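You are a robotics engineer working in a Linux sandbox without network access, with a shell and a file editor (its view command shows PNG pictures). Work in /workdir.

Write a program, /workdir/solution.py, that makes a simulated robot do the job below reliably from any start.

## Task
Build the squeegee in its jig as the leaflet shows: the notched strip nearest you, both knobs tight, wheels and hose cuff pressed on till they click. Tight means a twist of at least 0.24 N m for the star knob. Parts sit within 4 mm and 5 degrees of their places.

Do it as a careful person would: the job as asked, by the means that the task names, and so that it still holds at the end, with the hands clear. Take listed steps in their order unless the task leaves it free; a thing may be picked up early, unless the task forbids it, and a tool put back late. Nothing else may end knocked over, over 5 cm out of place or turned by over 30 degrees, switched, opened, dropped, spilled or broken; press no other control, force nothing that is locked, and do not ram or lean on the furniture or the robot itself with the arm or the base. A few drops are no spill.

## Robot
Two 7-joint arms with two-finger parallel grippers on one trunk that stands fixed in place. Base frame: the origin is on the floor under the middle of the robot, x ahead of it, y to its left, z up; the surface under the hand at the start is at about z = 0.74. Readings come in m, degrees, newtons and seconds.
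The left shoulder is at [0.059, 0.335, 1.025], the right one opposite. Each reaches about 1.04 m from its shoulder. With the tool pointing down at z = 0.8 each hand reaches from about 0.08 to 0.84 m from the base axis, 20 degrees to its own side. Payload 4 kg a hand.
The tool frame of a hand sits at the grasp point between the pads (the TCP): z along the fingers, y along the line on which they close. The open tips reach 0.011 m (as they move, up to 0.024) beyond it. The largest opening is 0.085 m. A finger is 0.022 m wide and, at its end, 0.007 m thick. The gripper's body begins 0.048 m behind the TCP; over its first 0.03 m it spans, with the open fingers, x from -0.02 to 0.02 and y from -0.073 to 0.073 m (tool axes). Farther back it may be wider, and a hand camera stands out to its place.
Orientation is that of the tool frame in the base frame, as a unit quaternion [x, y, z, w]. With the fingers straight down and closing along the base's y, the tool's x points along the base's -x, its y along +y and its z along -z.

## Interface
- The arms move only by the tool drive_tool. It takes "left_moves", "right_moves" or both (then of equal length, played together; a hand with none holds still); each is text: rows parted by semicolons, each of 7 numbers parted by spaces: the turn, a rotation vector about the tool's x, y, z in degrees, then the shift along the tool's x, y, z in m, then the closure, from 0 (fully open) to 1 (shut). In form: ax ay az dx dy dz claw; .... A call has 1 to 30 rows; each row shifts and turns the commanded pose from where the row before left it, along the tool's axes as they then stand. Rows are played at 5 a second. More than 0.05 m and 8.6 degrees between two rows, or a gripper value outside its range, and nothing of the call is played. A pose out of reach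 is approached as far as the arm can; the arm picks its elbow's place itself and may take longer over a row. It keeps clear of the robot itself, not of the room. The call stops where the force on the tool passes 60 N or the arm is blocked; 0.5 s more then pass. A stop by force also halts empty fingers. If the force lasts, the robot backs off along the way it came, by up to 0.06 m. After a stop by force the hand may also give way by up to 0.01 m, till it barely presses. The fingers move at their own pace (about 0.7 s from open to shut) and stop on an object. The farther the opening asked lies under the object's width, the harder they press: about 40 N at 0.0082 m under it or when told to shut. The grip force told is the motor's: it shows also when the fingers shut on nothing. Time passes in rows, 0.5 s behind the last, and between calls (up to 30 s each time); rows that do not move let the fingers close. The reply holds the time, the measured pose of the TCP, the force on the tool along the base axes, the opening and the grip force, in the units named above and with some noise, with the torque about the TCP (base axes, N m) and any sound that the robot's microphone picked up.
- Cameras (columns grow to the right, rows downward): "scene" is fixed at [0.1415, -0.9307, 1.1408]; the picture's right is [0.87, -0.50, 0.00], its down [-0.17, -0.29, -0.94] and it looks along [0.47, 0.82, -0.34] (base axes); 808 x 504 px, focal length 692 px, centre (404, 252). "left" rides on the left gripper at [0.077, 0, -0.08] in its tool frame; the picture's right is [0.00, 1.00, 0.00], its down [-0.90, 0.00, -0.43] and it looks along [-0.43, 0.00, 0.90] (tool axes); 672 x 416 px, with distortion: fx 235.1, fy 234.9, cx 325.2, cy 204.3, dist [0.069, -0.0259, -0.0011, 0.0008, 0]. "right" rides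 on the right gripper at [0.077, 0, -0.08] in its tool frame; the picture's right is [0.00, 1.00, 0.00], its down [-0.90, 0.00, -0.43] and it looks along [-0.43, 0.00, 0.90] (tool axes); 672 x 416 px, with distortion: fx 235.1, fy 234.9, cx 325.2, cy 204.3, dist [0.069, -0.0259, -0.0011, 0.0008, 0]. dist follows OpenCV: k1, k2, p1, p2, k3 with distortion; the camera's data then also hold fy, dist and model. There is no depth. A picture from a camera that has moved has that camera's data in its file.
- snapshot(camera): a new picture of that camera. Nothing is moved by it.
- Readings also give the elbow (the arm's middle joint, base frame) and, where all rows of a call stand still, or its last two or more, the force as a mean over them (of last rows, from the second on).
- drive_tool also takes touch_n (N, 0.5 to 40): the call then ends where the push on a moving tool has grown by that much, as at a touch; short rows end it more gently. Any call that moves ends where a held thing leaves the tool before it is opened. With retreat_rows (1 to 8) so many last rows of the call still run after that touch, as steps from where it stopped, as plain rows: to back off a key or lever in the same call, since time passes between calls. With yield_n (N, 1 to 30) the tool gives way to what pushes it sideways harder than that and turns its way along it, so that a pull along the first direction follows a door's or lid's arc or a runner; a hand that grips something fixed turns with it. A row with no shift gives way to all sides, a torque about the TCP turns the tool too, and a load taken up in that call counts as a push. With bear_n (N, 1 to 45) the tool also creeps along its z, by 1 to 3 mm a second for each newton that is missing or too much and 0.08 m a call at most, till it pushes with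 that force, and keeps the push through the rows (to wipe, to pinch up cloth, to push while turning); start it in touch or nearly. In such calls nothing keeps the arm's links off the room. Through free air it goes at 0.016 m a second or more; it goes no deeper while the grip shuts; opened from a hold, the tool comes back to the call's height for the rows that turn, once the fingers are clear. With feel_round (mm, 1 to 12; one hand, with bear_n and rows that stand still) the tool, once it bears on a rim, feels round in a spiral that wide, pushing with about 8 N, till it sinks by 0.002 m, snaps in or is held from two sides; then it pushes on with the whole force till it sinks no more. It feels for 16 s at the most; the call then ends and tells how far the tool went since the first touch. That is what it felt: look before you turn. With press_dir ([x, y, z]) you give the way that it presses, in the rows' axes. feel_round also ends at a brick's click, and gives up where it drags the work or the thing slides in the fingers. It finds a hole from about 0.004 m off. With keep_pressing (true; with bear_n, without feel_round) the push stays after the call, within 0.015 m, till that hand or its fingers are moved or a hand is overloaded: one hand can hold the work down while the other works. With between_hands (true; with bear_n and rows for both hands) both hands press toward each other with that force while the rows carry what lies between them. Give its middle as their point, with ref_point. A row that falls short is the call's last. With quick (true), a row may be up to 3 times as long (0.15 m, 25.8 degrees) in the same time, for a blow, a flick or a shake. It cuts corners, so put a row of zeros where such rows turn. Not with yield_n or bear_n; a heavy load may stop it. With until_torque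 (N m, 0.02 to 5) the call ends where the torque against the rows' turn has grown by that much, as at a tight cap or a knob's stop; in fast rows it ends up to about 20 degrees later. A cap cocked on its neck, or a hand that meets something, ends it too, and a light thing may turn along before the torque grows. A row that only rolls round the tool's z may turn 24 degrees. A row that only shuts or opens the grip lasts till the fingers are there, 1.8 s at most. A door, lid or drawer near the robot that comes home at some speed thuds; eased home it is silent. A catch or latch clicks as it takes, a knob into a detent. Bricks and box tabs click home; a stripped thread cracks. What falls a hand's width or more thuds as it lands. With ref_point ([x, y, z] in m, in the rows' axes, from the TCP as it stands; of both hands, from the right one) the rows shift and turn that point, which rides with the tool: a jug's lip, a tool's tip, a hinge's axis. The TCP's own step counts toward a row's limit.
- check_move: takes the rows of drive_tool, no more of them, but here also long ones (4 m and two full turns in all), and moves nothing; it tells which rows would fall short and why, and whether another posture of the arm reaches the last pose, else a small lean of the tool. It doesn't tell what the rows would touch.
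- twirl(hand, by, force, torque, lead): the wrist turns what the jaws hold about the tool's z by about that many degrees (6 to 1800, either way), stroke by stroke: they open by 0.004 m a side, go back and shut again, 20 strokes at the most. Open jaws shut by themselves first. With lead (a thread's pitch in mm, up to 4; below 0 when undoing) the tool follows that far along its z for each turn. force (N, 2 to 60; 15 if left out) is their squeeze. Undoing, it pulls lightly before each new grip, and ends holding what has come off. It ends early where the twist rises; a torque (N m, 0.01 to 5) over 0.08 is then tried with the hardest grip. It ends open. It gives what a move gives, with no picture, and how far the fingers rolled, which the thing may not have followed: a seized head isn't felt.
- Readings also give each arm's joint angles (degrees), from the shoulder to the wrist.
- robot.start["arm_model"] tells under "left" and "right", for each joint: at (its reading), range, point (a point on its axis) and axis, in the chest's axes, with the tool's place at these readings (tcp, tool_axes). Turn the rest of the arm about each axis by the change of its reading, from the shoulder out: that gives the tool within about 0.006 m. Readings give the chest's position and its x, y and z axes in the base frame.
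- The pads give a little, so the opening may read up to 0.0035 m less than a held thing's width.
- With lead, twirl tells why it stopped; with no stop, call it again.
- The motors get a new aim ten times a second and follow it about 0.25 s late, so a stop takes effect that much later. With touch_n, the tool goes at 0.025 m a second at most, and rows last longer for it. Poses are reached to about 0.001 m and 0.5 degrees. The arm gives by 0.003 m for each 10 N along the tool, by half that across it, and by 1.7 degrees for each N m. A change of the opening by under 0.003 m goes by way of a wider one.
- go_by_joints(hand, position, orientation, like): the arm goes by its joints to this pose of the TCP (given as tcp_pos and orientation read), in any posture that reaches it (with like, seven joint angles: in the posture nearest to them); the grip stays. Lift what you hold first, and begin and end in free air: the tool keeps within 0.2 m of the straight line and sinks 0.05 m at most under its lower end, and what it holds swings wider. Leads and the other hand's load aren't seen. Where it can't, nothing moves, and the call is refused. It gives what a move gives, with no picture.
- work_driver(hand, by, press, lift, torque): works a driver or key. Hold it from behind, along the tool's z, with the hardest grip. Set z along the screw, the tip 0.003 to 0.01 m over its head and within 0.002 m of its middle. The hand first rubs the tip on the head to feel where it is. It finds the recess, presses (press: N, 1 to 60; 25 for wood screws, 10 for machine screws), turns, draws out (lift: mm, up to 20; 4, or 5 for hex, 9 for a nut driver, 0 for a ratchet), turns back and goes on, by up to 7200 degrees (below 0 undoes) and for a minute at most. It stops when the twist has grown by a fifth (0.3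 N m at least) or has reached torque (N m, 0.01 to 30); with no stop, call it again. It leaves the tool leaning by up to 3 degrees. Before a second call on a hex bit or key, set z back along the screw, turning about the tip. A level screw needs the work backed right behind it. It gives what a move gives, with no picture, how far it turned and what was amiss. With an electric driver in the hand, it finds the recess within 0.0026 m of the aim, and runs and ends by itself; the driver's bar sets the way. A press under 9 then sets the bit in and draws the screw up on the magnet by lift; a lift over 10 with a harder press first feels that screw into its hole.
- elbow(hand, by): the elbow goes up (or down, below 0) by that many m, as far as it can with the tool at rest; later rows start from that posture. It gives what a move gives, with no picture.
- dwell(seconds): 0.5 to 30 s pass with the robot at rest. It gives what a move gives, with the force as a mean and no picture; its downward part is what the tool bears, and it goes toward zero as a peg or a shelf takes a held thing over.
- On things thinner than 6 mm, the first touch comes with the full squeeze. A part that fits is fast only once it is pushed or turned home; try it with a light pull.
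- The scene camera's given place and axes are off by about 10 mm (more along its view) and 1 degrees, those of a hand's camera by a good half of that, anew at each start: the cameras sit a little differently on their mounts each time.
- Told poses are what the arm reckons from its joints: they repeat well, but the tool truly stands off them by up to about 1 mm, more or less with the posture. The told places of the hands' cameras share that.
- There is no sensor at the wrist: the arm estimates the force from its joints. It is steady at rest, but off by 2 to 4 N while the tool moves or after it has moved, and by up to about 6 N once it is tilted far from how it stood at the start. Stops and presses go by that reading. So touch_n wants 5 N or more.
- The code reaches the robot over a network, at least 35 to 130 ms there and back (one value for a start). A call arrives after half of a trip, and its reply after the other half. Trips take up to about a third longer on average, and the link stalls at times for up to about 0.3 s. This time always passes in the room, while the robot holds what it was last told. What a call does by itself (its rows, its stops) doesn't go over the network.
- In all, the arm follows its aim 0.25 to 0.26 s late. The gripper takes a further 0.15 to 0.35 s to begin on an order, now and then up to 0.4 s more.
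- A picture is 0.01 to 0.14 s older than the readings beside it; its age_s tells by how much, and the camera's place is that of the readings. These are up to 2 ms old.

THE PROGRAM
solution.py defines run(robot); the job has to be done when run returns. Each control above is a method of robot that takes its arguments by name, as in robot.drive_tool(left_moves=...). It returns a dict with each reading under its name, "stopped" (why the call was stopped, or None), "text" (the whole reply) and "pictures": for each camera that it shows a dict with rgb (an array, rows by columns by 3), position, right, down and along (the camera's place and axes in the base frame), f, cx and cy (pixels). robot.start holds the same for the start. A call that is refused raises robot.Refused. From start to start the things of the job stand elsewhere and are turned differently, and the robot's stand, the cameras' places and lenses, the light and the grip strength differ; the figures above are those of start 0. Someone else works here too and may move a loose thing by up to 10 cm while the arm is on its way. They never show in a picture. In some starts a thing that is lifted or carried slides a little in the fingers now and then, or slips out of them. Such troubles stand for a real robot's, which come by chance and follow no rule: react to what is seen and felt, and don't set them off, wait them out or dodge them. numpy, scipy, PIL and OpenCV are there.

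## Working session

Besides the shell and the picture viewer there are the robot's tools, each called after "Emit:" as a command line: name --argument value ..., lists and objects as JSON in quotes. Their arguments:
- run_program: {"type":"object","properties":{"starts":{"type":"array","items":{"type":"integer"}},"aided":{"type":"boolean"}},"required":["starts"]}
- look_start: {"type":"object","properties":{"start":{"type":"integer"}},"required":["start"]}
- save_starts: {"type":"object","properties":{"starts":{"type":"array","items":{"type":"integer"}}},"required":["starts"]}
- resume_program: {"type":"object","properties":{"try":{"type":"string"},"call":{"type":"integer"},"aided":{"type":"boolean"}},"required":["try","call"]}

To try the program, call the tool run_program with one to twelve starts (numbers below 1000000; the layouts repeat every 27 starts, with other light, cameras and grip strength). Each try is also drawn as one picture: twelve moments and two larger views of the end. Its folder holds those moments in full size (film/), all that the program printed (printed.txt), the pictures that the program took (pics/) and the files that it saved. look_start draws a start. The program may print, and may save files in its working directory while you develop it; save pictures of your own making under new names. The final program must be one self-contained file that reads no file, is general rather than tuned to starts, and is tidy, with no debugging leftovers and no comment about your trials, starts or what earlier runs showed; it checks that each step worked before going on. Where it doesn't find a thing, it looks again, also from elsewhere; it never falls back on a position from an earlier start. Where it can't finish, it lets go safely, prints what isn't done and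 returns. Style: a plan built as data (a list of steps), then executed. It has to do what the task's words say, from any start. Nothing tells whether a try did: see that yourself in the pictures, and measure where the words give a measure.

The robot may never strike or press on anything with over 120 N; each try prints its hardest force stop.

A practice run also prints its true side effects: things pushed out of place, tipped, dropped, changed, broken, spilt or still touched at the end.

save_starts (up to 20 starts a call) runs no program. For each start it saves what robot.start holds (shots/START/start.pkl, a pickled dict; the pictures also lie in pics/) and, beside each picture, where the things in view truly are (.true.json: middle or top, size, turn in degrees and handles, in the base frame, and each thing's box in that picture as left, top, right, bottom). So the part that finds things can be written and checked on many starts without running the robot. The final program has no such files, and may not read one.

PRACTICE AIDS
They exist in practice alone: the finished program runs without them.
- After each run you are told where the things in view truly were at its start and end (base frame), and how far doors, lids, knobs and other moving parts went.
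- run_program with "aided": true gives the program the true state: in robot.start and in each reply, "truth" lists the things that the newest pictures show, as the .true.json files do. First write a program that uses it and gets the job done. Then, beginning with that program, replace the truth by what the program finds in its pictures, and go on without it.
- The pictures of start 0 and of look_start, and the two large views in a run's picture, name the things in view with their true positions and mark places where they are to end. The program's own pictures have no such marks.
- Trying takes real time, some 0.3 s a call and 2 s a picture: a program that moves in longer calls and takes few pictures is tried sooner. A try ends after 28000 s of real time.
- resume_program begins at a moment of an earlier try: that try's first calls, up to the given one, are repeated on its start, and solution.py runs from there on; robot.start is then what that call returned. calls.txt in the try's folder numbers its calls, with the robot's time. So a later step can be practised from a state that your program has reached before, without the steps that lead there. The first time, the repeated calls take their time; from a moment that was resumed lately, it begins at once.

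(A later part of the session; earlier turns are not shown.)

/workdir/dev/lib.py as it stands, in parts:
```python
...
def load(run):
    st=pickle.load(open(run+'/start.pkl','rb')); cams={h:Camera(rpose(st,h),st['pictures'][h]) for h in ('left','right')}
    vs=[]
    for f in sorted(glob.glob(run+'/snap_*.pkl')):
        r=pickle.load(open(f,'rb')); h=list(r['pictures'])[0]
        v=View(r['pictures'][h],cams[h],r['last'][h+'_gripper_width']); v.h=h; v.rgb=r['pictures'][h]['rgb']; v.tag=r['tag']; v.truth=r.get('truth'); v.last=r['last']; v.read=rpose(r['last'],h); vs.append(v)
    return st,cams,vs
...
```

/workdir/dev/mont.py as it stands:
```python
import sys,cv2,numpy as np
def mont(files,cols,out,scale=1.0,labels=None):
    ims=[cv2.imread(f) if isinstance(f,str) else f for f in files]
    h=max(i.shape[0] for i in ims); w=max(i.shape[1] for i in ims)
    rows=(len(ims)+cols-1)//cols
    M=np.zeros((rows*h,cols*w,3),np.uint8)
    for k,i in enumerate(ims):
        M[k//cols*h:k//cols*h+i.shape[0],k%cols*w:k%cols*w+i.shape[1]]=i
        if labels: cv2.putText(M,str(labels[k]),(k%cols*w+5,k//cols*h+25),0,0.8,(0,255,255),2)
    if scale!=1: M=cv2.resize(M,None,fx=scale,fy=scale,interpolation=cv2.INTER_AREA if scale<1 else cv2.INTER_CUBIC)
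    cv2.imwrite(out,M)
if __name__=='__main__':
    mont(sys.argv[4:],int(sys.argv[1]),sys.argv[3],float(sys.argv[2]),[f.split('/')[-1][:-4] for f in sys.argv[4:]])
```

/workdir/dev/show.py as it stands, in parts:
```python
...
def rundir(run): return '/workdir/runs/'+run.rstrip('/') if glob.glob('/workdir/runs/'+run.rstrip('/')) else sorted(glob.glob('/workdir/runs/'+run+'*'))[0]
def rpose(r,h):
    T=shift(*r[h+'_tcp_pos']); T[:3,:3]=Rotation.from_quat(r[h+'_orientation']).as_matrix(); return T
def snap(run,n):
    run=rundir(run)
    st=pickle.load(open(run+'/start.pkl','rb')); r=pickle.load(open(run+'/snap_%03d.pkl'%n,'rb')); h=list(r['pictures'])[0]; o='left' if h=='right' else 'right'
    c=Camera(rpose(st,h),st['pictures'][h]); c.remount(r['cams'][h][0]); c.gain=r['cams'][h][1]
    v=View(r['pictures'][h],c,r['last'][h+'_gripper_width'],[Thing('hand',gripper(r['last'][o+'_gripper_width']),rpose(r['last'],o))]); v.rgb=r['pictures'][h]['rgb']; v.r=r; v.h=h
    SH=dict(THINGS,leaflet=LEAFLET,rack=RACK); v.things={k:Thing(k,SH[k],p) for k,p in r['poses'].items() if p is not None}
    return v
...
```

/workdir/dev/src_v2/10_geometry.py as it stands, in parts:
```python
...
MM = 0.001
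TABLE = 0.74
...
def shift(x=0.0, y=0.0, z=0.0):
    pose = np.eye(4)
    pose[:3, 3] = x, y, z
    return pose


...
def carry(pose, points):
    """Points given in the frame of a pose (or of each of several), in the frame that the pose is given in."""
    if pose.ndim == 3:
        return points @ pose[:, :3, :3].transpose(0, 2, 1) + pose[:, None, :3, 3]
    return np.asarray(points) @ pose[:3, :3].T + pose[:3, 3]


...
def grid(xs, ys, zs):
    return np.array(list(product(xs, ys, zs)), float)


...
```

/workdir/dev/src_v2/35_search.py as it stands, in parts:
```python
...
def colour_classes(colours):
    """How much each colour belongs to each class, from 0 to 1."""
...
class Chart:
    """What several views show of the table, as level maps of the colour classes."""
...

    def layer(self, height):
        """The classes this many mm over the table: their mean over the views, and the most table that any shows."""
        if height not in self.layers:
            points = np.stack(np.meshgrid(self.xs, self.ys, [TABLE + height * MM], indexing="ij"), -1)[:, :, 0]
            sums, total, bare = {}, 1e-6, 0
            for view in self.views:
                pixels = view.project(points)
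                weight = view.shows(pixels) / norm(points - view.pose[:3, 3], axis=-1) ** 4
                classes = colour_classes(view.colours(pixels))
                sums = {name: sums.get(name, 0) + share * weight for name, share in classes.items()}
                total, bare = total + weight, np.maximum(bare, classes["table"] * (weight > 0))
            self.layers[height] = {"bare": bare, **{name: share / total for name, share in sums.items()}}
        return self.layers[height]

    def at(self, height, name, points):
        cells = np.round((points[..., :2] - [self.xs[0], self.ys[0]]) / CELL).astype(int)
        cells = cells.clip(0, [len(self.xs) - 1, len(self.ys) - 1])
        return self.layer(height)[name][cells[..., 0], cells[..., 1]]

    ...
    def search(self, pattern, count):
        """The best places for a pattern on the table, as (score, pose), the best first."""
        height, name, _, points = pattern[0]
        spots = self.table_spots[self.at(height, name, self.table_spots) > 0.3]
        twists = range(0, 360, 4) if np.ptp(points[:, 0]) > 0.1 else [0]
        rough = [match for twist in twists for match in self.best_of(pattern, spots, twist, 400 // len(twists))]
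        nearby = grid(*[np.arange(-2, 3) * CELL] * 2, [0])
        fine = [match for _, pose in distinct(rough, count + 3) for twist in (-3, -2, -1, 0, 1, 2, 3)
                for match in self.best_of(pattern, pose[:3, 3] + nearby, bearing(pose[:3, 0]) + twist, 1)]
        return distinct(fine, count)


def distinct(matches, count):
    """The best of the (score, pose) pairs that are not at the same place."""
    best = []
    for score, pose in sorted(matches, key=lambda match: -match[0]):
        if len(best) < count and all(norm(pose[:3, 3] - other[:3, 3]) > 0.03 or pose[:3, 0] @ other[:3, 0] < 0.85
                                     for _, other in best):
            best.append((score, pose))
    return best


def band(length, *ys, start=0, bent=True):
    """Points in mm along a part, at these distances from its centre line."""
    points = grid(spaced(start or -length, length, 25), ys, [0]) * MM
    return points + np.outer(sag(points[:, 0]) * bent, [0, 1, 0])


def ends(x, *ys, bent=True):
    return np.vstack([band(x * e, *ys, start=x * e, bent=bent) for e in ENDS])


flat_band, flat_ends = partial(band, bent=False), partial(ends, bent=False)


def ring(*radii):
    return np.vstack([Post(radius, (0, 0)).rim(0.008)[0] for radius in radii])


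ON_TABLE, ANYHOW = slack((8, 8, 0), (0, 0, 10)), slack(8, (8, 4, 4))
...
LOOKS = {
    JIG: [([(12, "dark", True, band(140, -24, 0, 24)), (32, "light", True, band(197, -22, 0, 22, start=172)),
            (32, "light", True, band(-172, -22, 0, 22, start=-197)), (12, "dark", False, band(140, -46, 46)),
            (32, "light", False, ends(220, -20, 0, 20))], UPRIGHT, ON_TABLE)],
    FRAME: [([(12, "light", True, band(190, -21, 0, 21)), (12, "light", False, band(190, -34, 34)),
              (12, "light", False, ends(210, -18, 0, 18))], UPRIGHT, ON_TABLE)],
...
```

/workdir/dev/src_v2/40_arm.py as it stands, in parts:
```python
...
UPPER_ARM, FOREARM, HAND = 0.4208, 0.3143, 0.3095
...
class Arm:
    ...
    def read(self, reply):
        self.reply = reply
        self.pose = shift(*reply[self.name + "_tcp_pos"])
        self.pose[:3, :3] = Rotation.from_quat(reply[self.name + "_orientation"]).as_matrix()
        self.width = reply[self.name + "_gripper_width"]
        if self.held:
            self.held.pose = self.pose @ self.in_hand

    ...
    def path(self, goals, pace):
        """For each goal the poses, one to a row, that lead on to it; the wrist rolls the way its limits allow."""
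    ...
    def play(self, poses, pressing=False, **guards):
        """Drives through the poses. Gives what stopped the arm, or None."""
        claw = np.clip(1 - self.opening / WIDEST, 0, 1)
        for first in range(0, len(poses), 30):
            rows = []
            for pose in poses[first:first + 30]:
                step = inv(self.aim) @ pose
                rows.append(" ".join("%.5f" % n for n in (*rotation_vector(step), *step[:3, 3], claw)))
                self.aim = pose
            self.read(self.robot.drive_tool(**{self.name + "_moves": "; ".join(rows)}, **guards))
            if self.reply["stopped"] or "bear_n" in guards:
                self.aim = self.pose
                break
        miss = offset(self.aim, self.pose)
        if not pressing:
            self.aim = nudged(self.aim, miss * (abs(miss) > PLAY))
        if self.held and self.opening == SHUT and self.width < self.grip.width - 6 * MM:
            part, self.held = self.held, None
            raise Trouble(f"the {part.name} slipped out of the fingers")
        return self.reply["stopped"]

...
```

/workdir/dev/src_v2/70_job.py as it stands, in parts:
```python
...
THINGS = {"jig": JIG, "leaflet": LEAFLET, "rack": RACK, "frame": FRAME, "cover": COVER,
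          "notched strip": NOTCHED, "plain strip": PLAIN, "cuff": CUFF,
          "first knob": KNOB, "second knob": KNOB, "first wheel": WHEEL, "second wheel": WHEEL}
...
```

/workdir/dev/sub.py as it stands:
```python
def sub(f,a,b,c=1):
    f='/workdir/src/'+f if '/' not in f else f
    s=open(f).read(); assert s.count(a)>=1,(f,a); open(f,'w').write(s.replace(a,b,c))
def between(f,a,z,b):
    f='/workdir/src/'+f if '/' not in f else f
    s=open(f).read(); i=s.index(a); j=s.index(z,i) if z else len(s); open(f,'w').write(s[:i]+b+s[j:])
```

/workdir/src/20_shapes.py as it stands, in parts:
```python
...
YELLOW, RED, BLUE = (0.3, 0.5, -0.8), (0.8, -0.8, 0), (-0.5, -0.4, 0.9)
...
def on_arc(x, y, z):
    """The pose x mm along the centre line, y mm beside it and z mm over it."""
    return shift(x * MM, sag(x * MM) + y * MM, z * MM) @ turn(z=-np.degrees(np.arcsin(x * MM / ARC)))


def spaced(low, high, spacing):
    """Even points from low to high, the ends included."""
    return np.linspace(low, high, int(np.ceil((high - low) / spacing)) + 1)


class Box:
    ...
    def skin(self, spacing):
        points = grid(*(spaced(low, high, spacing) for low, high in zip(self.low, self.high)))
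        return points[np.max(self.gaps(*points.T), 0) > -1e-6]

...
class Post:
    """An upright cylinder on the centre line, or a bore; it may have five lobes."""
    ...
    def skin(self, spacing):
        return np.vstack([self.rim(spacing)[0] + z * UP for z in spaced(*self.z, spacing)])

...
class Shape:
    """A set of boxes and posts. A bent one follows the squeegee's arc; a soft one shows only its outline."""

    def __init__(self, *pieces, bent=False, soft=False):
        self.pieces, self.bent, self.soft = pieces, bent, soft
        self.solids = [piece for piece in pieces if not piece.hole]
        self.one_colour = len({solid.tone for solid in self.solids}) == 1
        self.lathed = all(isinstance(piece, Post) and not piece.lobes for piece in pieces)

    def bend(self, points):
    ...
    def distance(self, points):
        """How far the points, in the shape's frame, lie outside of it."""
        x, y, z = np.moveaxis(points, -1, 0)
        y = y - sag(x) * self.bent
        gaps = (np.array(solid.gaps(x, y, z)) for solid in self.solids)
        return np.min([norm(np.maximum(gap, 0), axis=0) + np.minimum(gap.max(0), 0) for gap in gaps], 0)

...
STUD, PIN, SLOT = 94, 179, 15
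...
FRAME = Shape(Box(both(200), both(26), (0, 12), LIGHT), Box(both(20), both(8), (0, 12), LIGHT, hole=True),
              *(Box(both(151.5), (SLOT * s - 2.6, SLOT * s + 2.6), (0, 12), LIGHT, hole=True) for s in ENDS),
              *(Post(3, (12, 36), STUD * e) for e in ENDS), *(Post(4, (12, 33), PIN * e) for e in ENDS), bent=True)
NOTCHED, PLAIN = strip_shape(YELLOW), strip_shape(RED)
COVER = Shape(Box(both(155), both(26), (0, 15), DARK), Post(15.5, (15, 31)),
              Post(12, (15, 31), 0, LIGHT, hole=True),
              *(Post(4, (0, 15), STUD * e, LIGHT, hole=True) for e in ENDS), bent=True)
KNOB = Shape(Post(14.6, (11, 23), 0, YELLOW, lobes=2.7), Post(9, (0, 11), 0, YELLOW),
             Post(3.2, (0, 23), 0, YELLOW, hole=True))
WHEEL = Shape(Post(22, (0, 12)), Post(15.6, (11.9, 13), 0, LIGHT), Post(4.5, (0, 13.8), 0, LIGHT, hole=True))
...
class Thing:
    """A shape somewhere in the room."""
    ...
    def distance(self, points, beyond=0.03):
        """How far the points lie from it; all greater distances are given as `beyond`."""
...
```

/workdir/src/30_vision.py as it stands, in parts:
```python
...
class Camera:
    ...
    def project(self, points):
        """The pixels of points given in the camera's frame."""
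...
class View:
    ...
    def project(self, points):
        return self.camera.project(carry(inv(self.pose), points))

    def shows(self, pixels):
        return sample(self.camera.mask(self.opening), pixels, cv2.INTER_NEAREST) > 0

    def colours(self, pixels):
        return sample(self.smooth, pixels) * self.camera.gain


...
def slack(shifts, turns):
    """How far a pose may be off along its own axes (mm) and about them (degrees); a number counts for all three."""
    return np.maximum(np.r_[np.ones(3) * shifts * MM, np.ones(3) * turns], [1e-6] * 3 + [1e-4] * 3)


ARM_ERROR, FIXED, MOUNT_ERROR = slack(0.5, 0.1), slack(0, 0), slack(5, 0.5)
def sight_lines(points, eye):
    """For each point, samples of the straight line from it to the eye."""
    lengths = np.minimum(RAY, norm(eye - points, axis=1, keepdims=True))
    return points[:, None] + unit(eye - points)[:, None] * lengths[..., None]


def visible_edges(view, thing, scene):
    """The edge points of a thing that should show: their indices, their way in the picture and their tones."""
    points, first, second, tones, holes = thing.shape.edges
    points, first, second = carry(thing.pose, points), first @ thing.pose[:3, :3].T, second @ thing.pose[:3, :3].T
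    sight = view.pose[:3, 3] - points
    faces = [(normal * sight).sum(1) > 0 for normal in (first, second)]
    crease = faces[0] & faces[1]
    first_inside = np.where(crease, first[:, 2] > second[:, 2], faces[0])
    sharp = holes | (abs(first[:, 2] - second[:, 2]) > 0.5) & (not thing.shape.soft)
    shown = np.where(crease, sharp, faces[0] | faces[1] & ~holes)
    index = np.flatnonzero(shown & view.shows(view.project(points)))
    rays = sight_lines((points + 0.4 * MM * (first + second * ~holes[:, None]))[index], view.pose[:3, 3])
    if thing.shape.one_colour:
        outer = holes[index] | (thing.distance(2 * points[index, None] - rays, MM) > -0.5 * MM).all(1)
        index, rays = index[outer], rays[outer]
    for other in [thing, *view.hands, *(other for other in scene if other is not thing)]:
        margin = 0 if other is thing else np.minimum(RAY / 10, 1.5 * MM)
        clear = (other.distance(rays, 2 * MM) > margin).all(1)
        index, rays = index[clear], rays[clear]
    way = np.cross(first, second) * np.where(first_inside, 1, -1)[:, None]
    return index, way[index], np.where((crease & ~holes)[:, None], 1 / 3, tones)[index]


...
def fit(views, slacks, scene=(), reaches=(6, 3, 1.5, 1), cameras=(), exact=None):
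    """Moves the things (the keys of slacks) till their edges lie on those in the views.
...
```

View /workdir/dev/m.png

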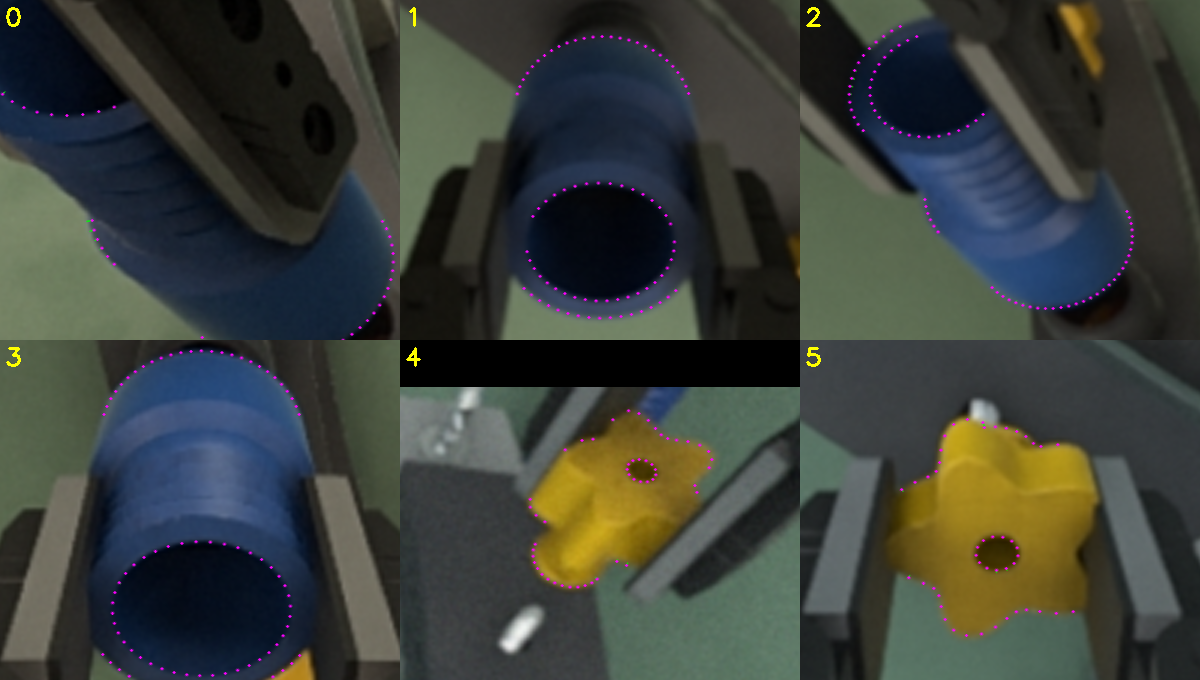

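```bash
cd /workdir; cat > /tmp/e.py <<'EOF'
import sys; sys.path.insert(0,'/workdir/dev')
from sub import *
sub('20_shapes.py','''        self.one_colour = len({solid.tone for solid in self.solids}) == 1
''','')
sub('20_shapes.py','''Post(3.2, (0, 23), 0, YELLOW, hole=True))''','''Post(3.2, (0, 23), 0, YELLOW, hole=True), soft=True)''')
sub('20_shapes.py','a soft one shows only its outline','of a soft one only the outline shows')
between('30_vision.py','    rays = sight_lines((points + 0.4','        index, rays = index[outer]','''    starts = (points + 0.4 * MM * (first + second * ~holes[:, None]))[index]
    rays = sight_lines(starts, view.pose[:3, 3])
    if thing.shape.soft:
        outer = holes[index] | (thing.distance(2 * starts[:, None] - rays, MM) > 0.2 * MM).all(1)
''')
between('35_search.py','    def layer(self','    def at(self','''    def classes(self, points):
        """The classes at the points: their mean over the views, and the most table that any view shows."""
        sums, total, bare = {}, 1e-6, 0
        for view in self.views:
            pixels = view.project(points)
            weight = view.shows(pixels) / norm(points - view.pose[:3, 3], axis=-1) ** 4
            classes = colour_classes(view.colours(pixels))
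            sums = {name: sums.get(name, 0) + share * weight for name, share in classes.items()}
            total, bare = total + weight, np.maximum(bare, classes["table"] * (weight > 0))
        return {"bare": bare, **{name: share / total for name, share in sums.items()}}

    def layer(self, height):
        """Maps of the classes, this many mm over the table."""
        if height not in self.layers:
            points = grid(self.xs, self.ys, [TABLE + height * MM])
            self.layers[height] = self.classes(points.reshape(len(self.xs), len(self.ys), 3))
        return self.layers[height]

''')
sub('35_search.py','''        return distinct(fine, count)

''','''        return distinct(fine, count)

    def score(self, pattern, poses):
        """How well a pattern of (class, whether it should show, points in space) matches at each of the poses."""
        shares = ((self.classes(carry(poses, points))[name].mean(1), wanted) for name, wanted, points in pattern)
        return np.prod([share if wanted else 1 - share for share, wanted in shares], 0)

    def hunt(self, pattern, spots, steepest, count):
        """The best poses for a pattern in space, as (score, pose): random ones at the spots, improved step by step."""
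        rng, (name, _, points) = np.random.default_rng(len(spots)), pattern[0]
        spots = spots[self.classes(spots.reshape(-1, 1, 3))[name][:, 0] > 0.6]
        if not len(spots):
            return []
        middle, turns = points.mean(0), Rotation.random(200000, random_state=rng).as_matrix()
        poses = np.tile(np.eye(4), (2500, 1, 1))
        poses[:, :3, :3] = turns[turns[:, 2, 2] >= np.cos(np.radians(steepest))][:len(poses)]
        poses[:, :3, 3] = rng.choice(spots, len(poses)) - poses[:, :3, :3] @ middle
        reach = np.array([norm(np.cross(axis, points - middle), axis=1).mean() for axis in np.eye(3)])
        for round_, step in enumerate(np.geomspace(10 * MM, MM, 24)):
            scores = self.score(pattern, poses).reshape(8 if round_ else 1, -1)
            best = scores.argmax(0) * scores.shape[1] + np.arange(scores.shape[1])
            best = best[np.argsort(-scores.max(0))[:max(80 - 4 * round_, 20)]]
            matches, moves = list(zip(scores.flat[best], poses[best])), np.tile(np.eye(4), (7 * len(best), 1, 1))
            sizes = step * rng.normal(size=(len(moves), 6)) * (rng.random((len(moves), 6)) < 0.5)
            moves[:, :3, :3] = Rotation.from_rotvec(sizes[:, 3:] / reach).as_matrix()
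            moves[:, :3, 3] = sizes[:, :3] + middle - moves[:, :3, :3] @ middle
            poses = np.concatenate([poses[best], np.tile(poses[best], (7, 1, 1)) @ moves])
        return distinct(matches, count)

''')
sub('35_search.py','''all(norm(pose[:3, 3] - other[:3, 3]) > 0.03 or pose[:3, 0] @ other[:3, 0] < 0.85
                                     for _, other in best):''','''all(norm(pose[:3, 3] - other[:3, 3]) > 0.03
                                     or (pose[:3, :3] * other[:3, :3]).sum(0).min() < 0.85 for _, other in best):''')
EOF
python3 /tmp/e.py; cat > dev/h1.py <<'EOF'
import sys,time; sys.path.insert(0,'/workdir/dev')
from show import *
def spatial(pattern): return [(n,w,p+[0,0,h*MM]) for h,n,w,p in pattern]
def thin(shape,n=70): return shape.skin[np.random.default_rng(0).choice(len(shape.skin),n,False)]
PAT={FRAME:(spatial(LOOKS[FRAME][0][0]),40),COVER:(spatial(LOOKS[COVER][0][0]),40),KNOB:([('yellow',True,thin(KNOB))],180),NOTCHED:([('yellow',True,thin(NOTCHED))],180)}
ims=[]
for run,name,p in [('019_start5','frame',(.564,-.008,.774)),('019_start6','second knob',(.714,-.237,.753)),('019_start11','notched strip',(.613,.046,.786))]:
    N=len(glob.glob(rundir(run)+'/snap_*.pkl')); vs=[v for v in (snap(run,n) for n in range(N-17,N+1)) if v.r['tag']=='scan'][-14:]
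    E=pickle.load(open(rundir(run)+'/end.pkl','rb'))['poses']; S=[Thing(k,THINGS[k],q) for k,q in E.items() if q is not None and k!=name]; t=Thing(name,THINGS[name])
    ch=Chart(vs); t0=time.time(); spots=grid(spaced(-.25,.25,.01)+p[0]+.05,spaced(-.25,.25,.01)+p[1]-.05,TABLE+np.arange(.005,.08,.012))
    spots=spots[np.min([o.distance(spots) for o in S],0)>.003]
    ms=ch.hunt(*PAT[t.shape][:1],spots,PAT[t.shape][1],6); print(run,len(vs),'%.1fs'%(time.time()-t0)); best=(0,)
    near=sorted(vs,key=lambda v:norm(v.pose[:3,3]-p))[:8]
    for sc,pose in ms:
        t.pose=pose; a=(t.middle-p)*1e3; ag=fit(near,{t:slack(5,8)},S,(6,4,2,1.5))[t]; print('  %.2f'%sc,a,pose[:3,2],'-> %.2f'%ag,(t.middle-p)*1e3,t.pose[:3,2]); best=max(best,(ag,t.pose),key=lambda x:x[0])
        for v in vs: v.error=np.zeros(6)
EOF
python3 dev/h1.py
```

```text
019_start5 14 2.5s
  0.91 [-4.72 -5.02 -2.63] [ 0.06 -0.12  0.99] -> 0.89 [ 0.31 -0.5  -0.34] [ 0.08 -0.12  0.99]
  0.55 [ 3.8  17.51 28.52] [0.23 0.1  0.97] -> 0.32 [ 2.17 14.28 25.79] [0.19 0.11 0.98]
  0.48 [ 2.35 30.37 55.7 ] [0.24 0.16 0.96] -> 0.24 [ 4.3  32.35 54.24] [0.31 0.11 0.94]
  0.47 [32.2  58.59 -0.59] [0.12 0.21 0.97] -> 0.32 [31.3  60.6  -4.59] [0.07 0.19 0.98]
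  0.47 [195.22 195.34  26.78] [ 0.07 -0.34  0.94] -> 0.15 [194.94 198.17  26.4 ] [-0.03 -0.32  0.95]
  0.47 [181.85  88.63  11.53] [ 0.15 -0.2   0.97] -> 0.15 [182.96  92.66  10.18] [ 0.16 -0.22  0.96]
019_start6 14 2.0s
  0.98 [ 0.57 -0.9   2.86] [0.78 0.6  0.18] -> 0.90 [ 0.83 -1.26  1.68] [0.81 0.58 0.04]
  0.97 [ 1.88 -1.93  2.51] [0.77 0.59 0.25] -> 0.89 [ 1.67 -2.22  0.79] [0.82 0.56 0.07]
  0.96 [ 0.71 -1.99 -0.38] [0.84 0.53 0.14] -> 0.90 [ 1.38 -1.73 -1.15] [0.82 0.58 0.04]
  0.94 [-0.53 -2.57  6.  ] [0.84 0.49 0.23] -> 0.89 [ 1.36 -2.   -0.38] [0.83 0.56 0.05]
  0.94 [ 2.71 -1.76  1.22] [-0.87  0.44 -0.24] -> 0.49 [ 1.87 -1.35  1.41] [-0.9   0.4  -0.16]
  0.93 [ 2.62 -0.66  5.25] [-0.94  0.33 -0.13] -> 0.53 [ 2.   -0.69  3.8 ] [-0.93  0.36 -0.12]
019_start11 14 1.5s
  0.99 [-1.9  -0.36  1.79] [-0.27 -0.56 -0.79] -> 0.95 [-0.41 -0.04  1.28] [-0.36 -0.65 -0.67]
  0.97 [-2.24  0.92 -3.18] [0.21 0.5  0.84] -> 0.55 [-0.51  0.29 -0.72] [0.28 0.56 0.78]
  0.91 [-3.7   0.46 -7.53] [ 0.21 -0.13 -0.97] -> 0.30 [-3.86 -1.24 -6.38] [ 0.2  -0.11 -0.97]
  0.88 [-3.42 -1.83 -0.53] [ 0.32  0.13 -0.94] -> 0.16 [-2.76 -3.04  1.39] [ 0.29  0.13 -0.95]
  0.87 [-10.59  -9.94  10.51] [-0.25  0.38  0.89] -> 0.18 [ -9.75 -10.78  12.8 ] [-0.19  0.41  0.89]
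```

```bash
cd /workdir; sed -n '/bring_in right cuff/,/TROUBLE/p' runs/019_start9/log.txt | grep -E "drive_tool" | sed -E "s/stopped in row ([0-9]+) \((left|right) hand\): the force on the tool changed[^']*/touch row \1/; s/ +/ /g; s/drive_tool //" | cut -c1-130; echo; grep -h -B1 -A3 "snap'" runs/019_start{0,1,4}/log.txt | grep -E "drive_tool|left -?[0-9]" | sed -E "s/stopped in row ([0-9]+) \((left|right) hand\): the force on the tool changed[^']*/touch row \1/; s/ +/ /g; s/drive_tool //" | cut -c1-130 | head -27; grep -h "went since" runs/019_start25/calls.txt runs/019_start25/log.txt | cut -c1-400
```

```text
 [428 right t=1122.2] [553.9 -57.3 861.8] F [0.4, 1.1, 1.8] w 0.0335 ['touch row 8']
 [433 right t=1127.2] [554.5 -56.9 861.8] F [1.2, 0.4, 2.4] w 0.0335 ['touch row 8']
 [440 right t=1134.3] [554.5 -56.8 861.7] F [0.1, -1.3, 1.9] w 0.0335 ['touch row 8']
 [447 right t=1141.3] [555.5 -55.1 861.7] F [0.9, -0.2, 1.2] w 0.0335 ['touch row 8']
 [452 right t=1146.5] [552.9 -56.1 862. ] F [2.5, 1.0, 1.6] w 0.0335 ['touch row 8']
 [459 right t=1153.6] [555.2 -59.3 847.1] F [-0.1, -4.3, 6.7] w 0.0335 []
 [460 right t=1154.4] [555.2 -59.3 847.1] F [0.1, -4.4, 6.6] w 0.0335 []
 [466 right t=1161.1] [555.3 -57. 860.9] F [1.4, -1.6, 0.9] w 0.0335 ['touch row 8']
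 [472 right t=1167.5] [552.6 -57.5 861.5] F [1.5, -0.3, 1.0] w 0.0335 ['touch row 7']

 [370 right t=1043.6] [ 626.5 -240. 809.9] F [2.1, -3.0, 6.0] w 0.0441 ['heard: snap']
 -> left 0.5
 [371 right t=1044.4] [ 626.5 -240. 809.9] F [2.2, -3.4, 4.4] w 0.0441 []
 [417 left t=1124.9] [628.2 119.9 810.1] F [-3.2, 0.0, 6.6] w 0.0437 ['heard: snap']
 -> left 1.9
 [418 left t=1125.7] [628.2 119.9 810.1] F [-3.2, 0.1, 7.0] w 0.0437 []
 [480 left t=1211.1] [654.8 -57.9 845.4] F [-3.0, -1.9, 4.8] w 0.0336 ['heard: snap']
 -> left 0.6
 [481 left t=1211.9] [654.8 -57.9 845.4] F [-4.3, -1.8, 4.9] w 0.0336 []
 [346 right t=983.7] [ 578.4 -140.3 809.5] F [-3.7, -2.9, 7.2] w 0.0435 ['heard: snap']
 -> left 1.4
 [347 right t=984.5] [ 578.4 -140.3 809.5] F [-3.4, -2.9, 7.1] w 0.0435 []
 [402 left t=1072.5] [576.3 220.8 810.6] F [1.9, 1.4, 4.9] w 0.0441 ['heard: snap']
 -> left 1.4
 [403 left t=1073.3] [576.3 220.8 810.6] F [1.2, 1.1, 5.9] w 0.0441 []
 [430 left t=1113.3] [603.6 40.8 847.5] F [-0.3, 0.8, 5.1] w 0.0325 ['heard: snap']
 -> left 1.0
 [431 left t=1114.1] [603.6 40.8 847.5] F [-0.6, 1.0, 5.4] w 0.0325 []
 [262 right t=838.8] [ 526. -140.2 809.5] F [1.5, -2.1, 6.8] w 0.0435 ['heard: snap']
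 -> left 1.4
 [263 right t=839.5] [ 526. -140.2 809.5] F [0.8, -1.4, 6.2] w 0.0435 []
 [295 left t=894.4] [527.3 219.4 810.3] F [-1.7, 0.4, 5.5] w 0.0435 ['heard: snap']
 -> left 0.9
 [296 left t=895.1] [527.3 219.4 810.3] F [-1.9, 0.3, 5.8] w 0.0435 []
 [367 left t=1004.2] [553.6 40.2 845.7] F [1.7, 1.3, 4.6] w 0.0337 ['heard: snap']
 -> left 0.5
 [368 left t=1005.0] [553.6 40.1 845.7] F [1.9, 1.2, 4.5] w 0.0337 []
         [547 drive_tool left t=1221.8] [698.8  35.1 836.2] F [0.7, 0.1, 1.4] w 0.0316 ['the left tool went since the first touch: [0.0004, 0.0051, -0.0034]', 'stopped in row 3 (left hand): it sank and bears again, or is held from two sides; the commanded pose is now th']
```

```bash
cd /workdir; cat > dev/t13.py <<'EOF'
# relative error (target - held part) in the first line_up of wheels and cuffs, for several ways of fitting
import sys,re,time; sys.path.insert(0,'/workdir/dev')
from show import *
R={}
for run in sorted(glob.glob('/workdir/runs/019*')):
    run=run.split('/')[-1]; L=open(rundir(run)+'/log.txt').read().split('\n')
    for i,l in enumerate(L):
        m=re.match(r' *bring_in (\w+) (.*wheel|cuff)',l)
        if not m: continue
        ns=[int(x.split()[1]) for x in L[i:i+6] if 'snap' in x]
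        if len(ns)<3: continue
        name=m[2]; key='cuff' if name=='cuff' else 'wheel'; N=len(glob.glob(rundir(run)+'/snap_*.pkl'))
        out=[]
        for how in range(4):
            vs=[snap(run,n) for n in (ns[2],ns[1])]; T=vs[0].things; t=T[name]; S=list(T.values()); base=T['cover' if key=='cuff' else 'frame']
            seat=shift(z=.015) if key=='cuff' else on_arc(PIN if 'first' in name else -PIN,0,13)
            if how==3 and key=='wheel': base.pose=T['jig'].pose@shift(z=.032)
            fr=slack(2,(3,3,1)); ag=fit(vs,{t:fr,T['jig']:FIXED},S,(12,8,5,3,1.5,1))[t]
            if how: fit(vs,{t:fr,T['jig']:FIXED,base:slack((1,1,0),(0,0,.3)) if how!=2 else slack((.4,.4,0),(0,0,.1))},S,(2.5,1.5,1))
            held=min((np.array(y['centre']) for y in vs[0].r['truth'] if key in y['name']),key=lambda c:norm(c-t.middle)); goal=(base.pose@seat)[:3,3]
            fin=[np.array(y['centre']) for n in range(N,N-12,-1) for y in snap(run,n).r['truth'] if key in y['name'] and norm(np.array(y['centre'])[:2]-goal[:2])<.006 and y['centre'][2]<(.823 if key=='cuff' else .794)] if how==0 else fin
            if not fin: break
            e=((goal-t.middle)-(fin[0]-held))[:2]*1e3; out.append(e); R.setdefault((key,how),[]).append(norm(e))
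        if out: print(run,m[1][0],name,'%.2f'%ag,*[o.round(1) for o in out])
for k,v in R.items(): print(k,np.sqrt(np.mean(np.square(v))).round(2),np.max(v).round(2))
EOF
python3 dev/t13.py | tail -42
```

```text
019_start0 r first wheel 0.92 [-0.4 -0.1] [-0.6 -0.7] [-0.5 -0.4] [-0.5 -0.6]
019_start0 l second wheel 0.88 [-0.3 -1.1] [-1.2 -0.1] [-1.  -0.5] [-1.3 -0.2]
019_start0 l cuff 0.84 [-0.8 -0.8] [ 0.  -0.7] [-0.4 -0.6] [ 0.  -0.7]
019_start1 r first wheel 0.85 [-0.2 -0.2] [-1.  -0.1] [-1.  -0.2] [-1.1 -0.1]
019_start1 l second wheel 0.85 [-0.7 -0.6] [-0.5  1.2] [-0.4  0.2] [-0.4  1.2]
019_start1 l cuff 0.79 [-0.8  0.2] [-0.7  0.3] [-0.7  0.3] [-0.7  0.3]
019_start13 r first wheel 0.82 [-1.   0.3] [0.4 1.2] [0.2 1.1] [0.4 1.3]
019_start13 r second wheel 0.74 [-0.1 -2.4] [ 1.1 -1.4] [ 1.  -1.4] [ 1.  -1.4]
019_start13 r second wheel 0.81 [ 0.5 -3.4] [ 0.6 -1.6] [ 0.7 -2. ] [ 0.6 -1.5]
019_start13 l cuff 0.84 [ 1.2 -1.1] [-0.5 -0.2] [-0.4 -0.3] [-0.5 -0.2]
019_start14 r first wheel 0.87 [-1.   0.2] [1.  0.5] [-1.2  0.5] [1.1 0.8]
019_start14 r second wheel 0.88 [ 0.3 -1.3] [ 1.1 -1.6] [ 0.9 -1.5] [ 1.1 -1.6]
019_start14 l cuff 0.79 [-0.7 -0.4] [-1.1 -0.3] [-1.  -0.3] [-1.1 -0.3]
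019_start25 r first wheel 0.89 [-0.8 -1.5] [-0.2  0.4] [-0.7 -1.2] [-0.1  0.8]
019_start25 l second wheel 0.85 [-0.6 -1.7] [1.3 0.6] [ 1.2 -0.7] [1.3 0.9]
019_start25 r cuff 0.83 [1.4 0.5] [0.1 0.5] [0.2 0.5] [0.1 0.5]
019_start4 r first wheel 0.85 [-1.  -0.9] [-1.  -0.4] [-1.1 -0.6] [-0.8 -0.2]
019_start4 l second wheel 0.80 [-0.  -0.7] [-0.6  0. ] [-0.5 -0.3] [-0.6 -0.1]
019_start4 l cuff 0.83 [-0.9 -0.7] [-0.8 -0.5] [-0.8 -0.5] [-0.8 -0.5]
019_start8 r first wheel 0.91 [-1.6  0.2] [-0.  1.] [-0.3  0.6] [-0.   1.2]
019_start8 l second wheel 0.84 [-2.  -0.1] [-1.4  1.8] [-1.3  0.6] [-1.3  1.8]
019_start8 l cuff 0.79 [-0.5 -0.4] [-1.  0.] [-1.  -0.1] [-1.  0.]
019_start8 l cuff 0.78 [-0.7  1. ] [-0.5  0.6] [-0.5  0.7] [-0.5  0.6]
019_start9 r first wheel 0.84 [-1.3 -0.8] [ 0.2 -0.4] [-0.1 -0.5] [ 0.3 -0.4]
019_start9 r second wheel 0.87 [ 0.2 -2.3] [ 0.8 -2.4] [ 0.7 -2.4] [ 0.8 -2.4]
019_start9 l cuff 0.77 [ 0.4 -3. ] [ 0.  -2.6] [ 0.1 -2.7] [ 0.  -2.6]
019_start9 r cuff 0.83 [ 0.2 -1. ] [ 0.3 -2. ] [ 0.3 -1.8] [ 0.3 -2. ]
019_start9 l cuff 0.75 [-0.4  3.2] [-0.4  3.4] [-0.4  3. ] [-0.4  3.4]
('wheel', 0) 1.66 3.4
('wheel', 1) 1.43 2.56
('wheel', 2) 1.36 2.55
('wheel', 3) 1.44 2.54
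('cuff', 0) 1.67 3.22
('cuff', 1) 1.6 3.44
('cuff', 2) 1.52 3.05
('cuff', 3) 1.6 3.44
```

```bash
cd /workdir; sed -n '135,141p' runs/019_start0/calls.txt | cut -c1-260; cat > /tmp/v.py <<'EOF'
import sys; sys.path.insert(0,'/workdir/dev')
from show import *
out=[]
for run in ('019_start0','019_start25','019_start11','019_start6','019_start1'):
    for f in sorted(glob.glob(rundir(run)+'/snap_*.pkl')):
        r=pickle.load(open(f,'rb'))['last']
        for h,s in (('left',1),('right',-1)):
            T=rpose(r,h); sp=norm(T[:3,3]-HAND*T[:3,2]-[.059,.335*s,1.025]); J=r[h+'_joint angles']
            if sp>.715: out.append((round(sp,4),J[3],round(np.sqrt(UPPER_ARM**2+FOREARM**2+2*UPPER_ARM*FOREARM*np.cos(np.radians(J[3])))-sp,4),h[0],J[2],J[4]))
for o in sorted(set(out))[-14:]: print(o)
EOF
python3 /tmp/v.py
```

```text
135 262.7 s drive_tool
136 264.8 s drive_tool
137 268.2 s drive_tool
138 269.8 s drive_tool
139 273.6 s drive_tool
140 277.3 s drive_tool
141 279.5 s drive_tool
(np.float64(0.7208), 25.2, np.float64(-0.003), 'r', 3.3, -3.1)
(np.float64(0.7211), 25.3, np.float64(-0.0034), 'l', -8.7, 7.8)
(np.float64(0.7251), 21.4, np.float64(-0.0025), 'l', -9.6, 9.8)
(np.float64(0.7285), 20.7, np.float64(-0.0051), 'r', 55.2, -52.3)
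(np.float64(0.7287), 18.1, np.float64(-0.0026), 'l', -9.7, 9.8)
(np.float64(0.7289), 19.0, np.float64(-0.0037), 'l', 6.2, -5.7)
(np.float64(0.7289), 19.2, np.float64(-0.0039), 'l', 6.2, -5.7)
(np.float64(0.7303), 17.2, np.float64(-0.0033), 'l', -10.1, 10.0)
(np.float64(0.7311), 16.7, np.float64(-0.0036), 'l', -9.9, 9.8)
(np.float64(0.7312), 16.7, np.float64(-0.0038), 'l', -10.4, 9.9)
(np.float64(0.7323), 13.5, np.float64(-0.0022), 'r', -36.6, 35.2)
(np.float64(0.7324), 13.5, np.float64(-0.0022), 'r', -36.6, 35.2)
(np.float64(0.7325), 15.1, np.float64(-0.0036), 'l', -10.5, 10.1)
(np.float64(0.7326), 15.1, np.float64(-0.0037), 'l', -10.6, 10.1)
```

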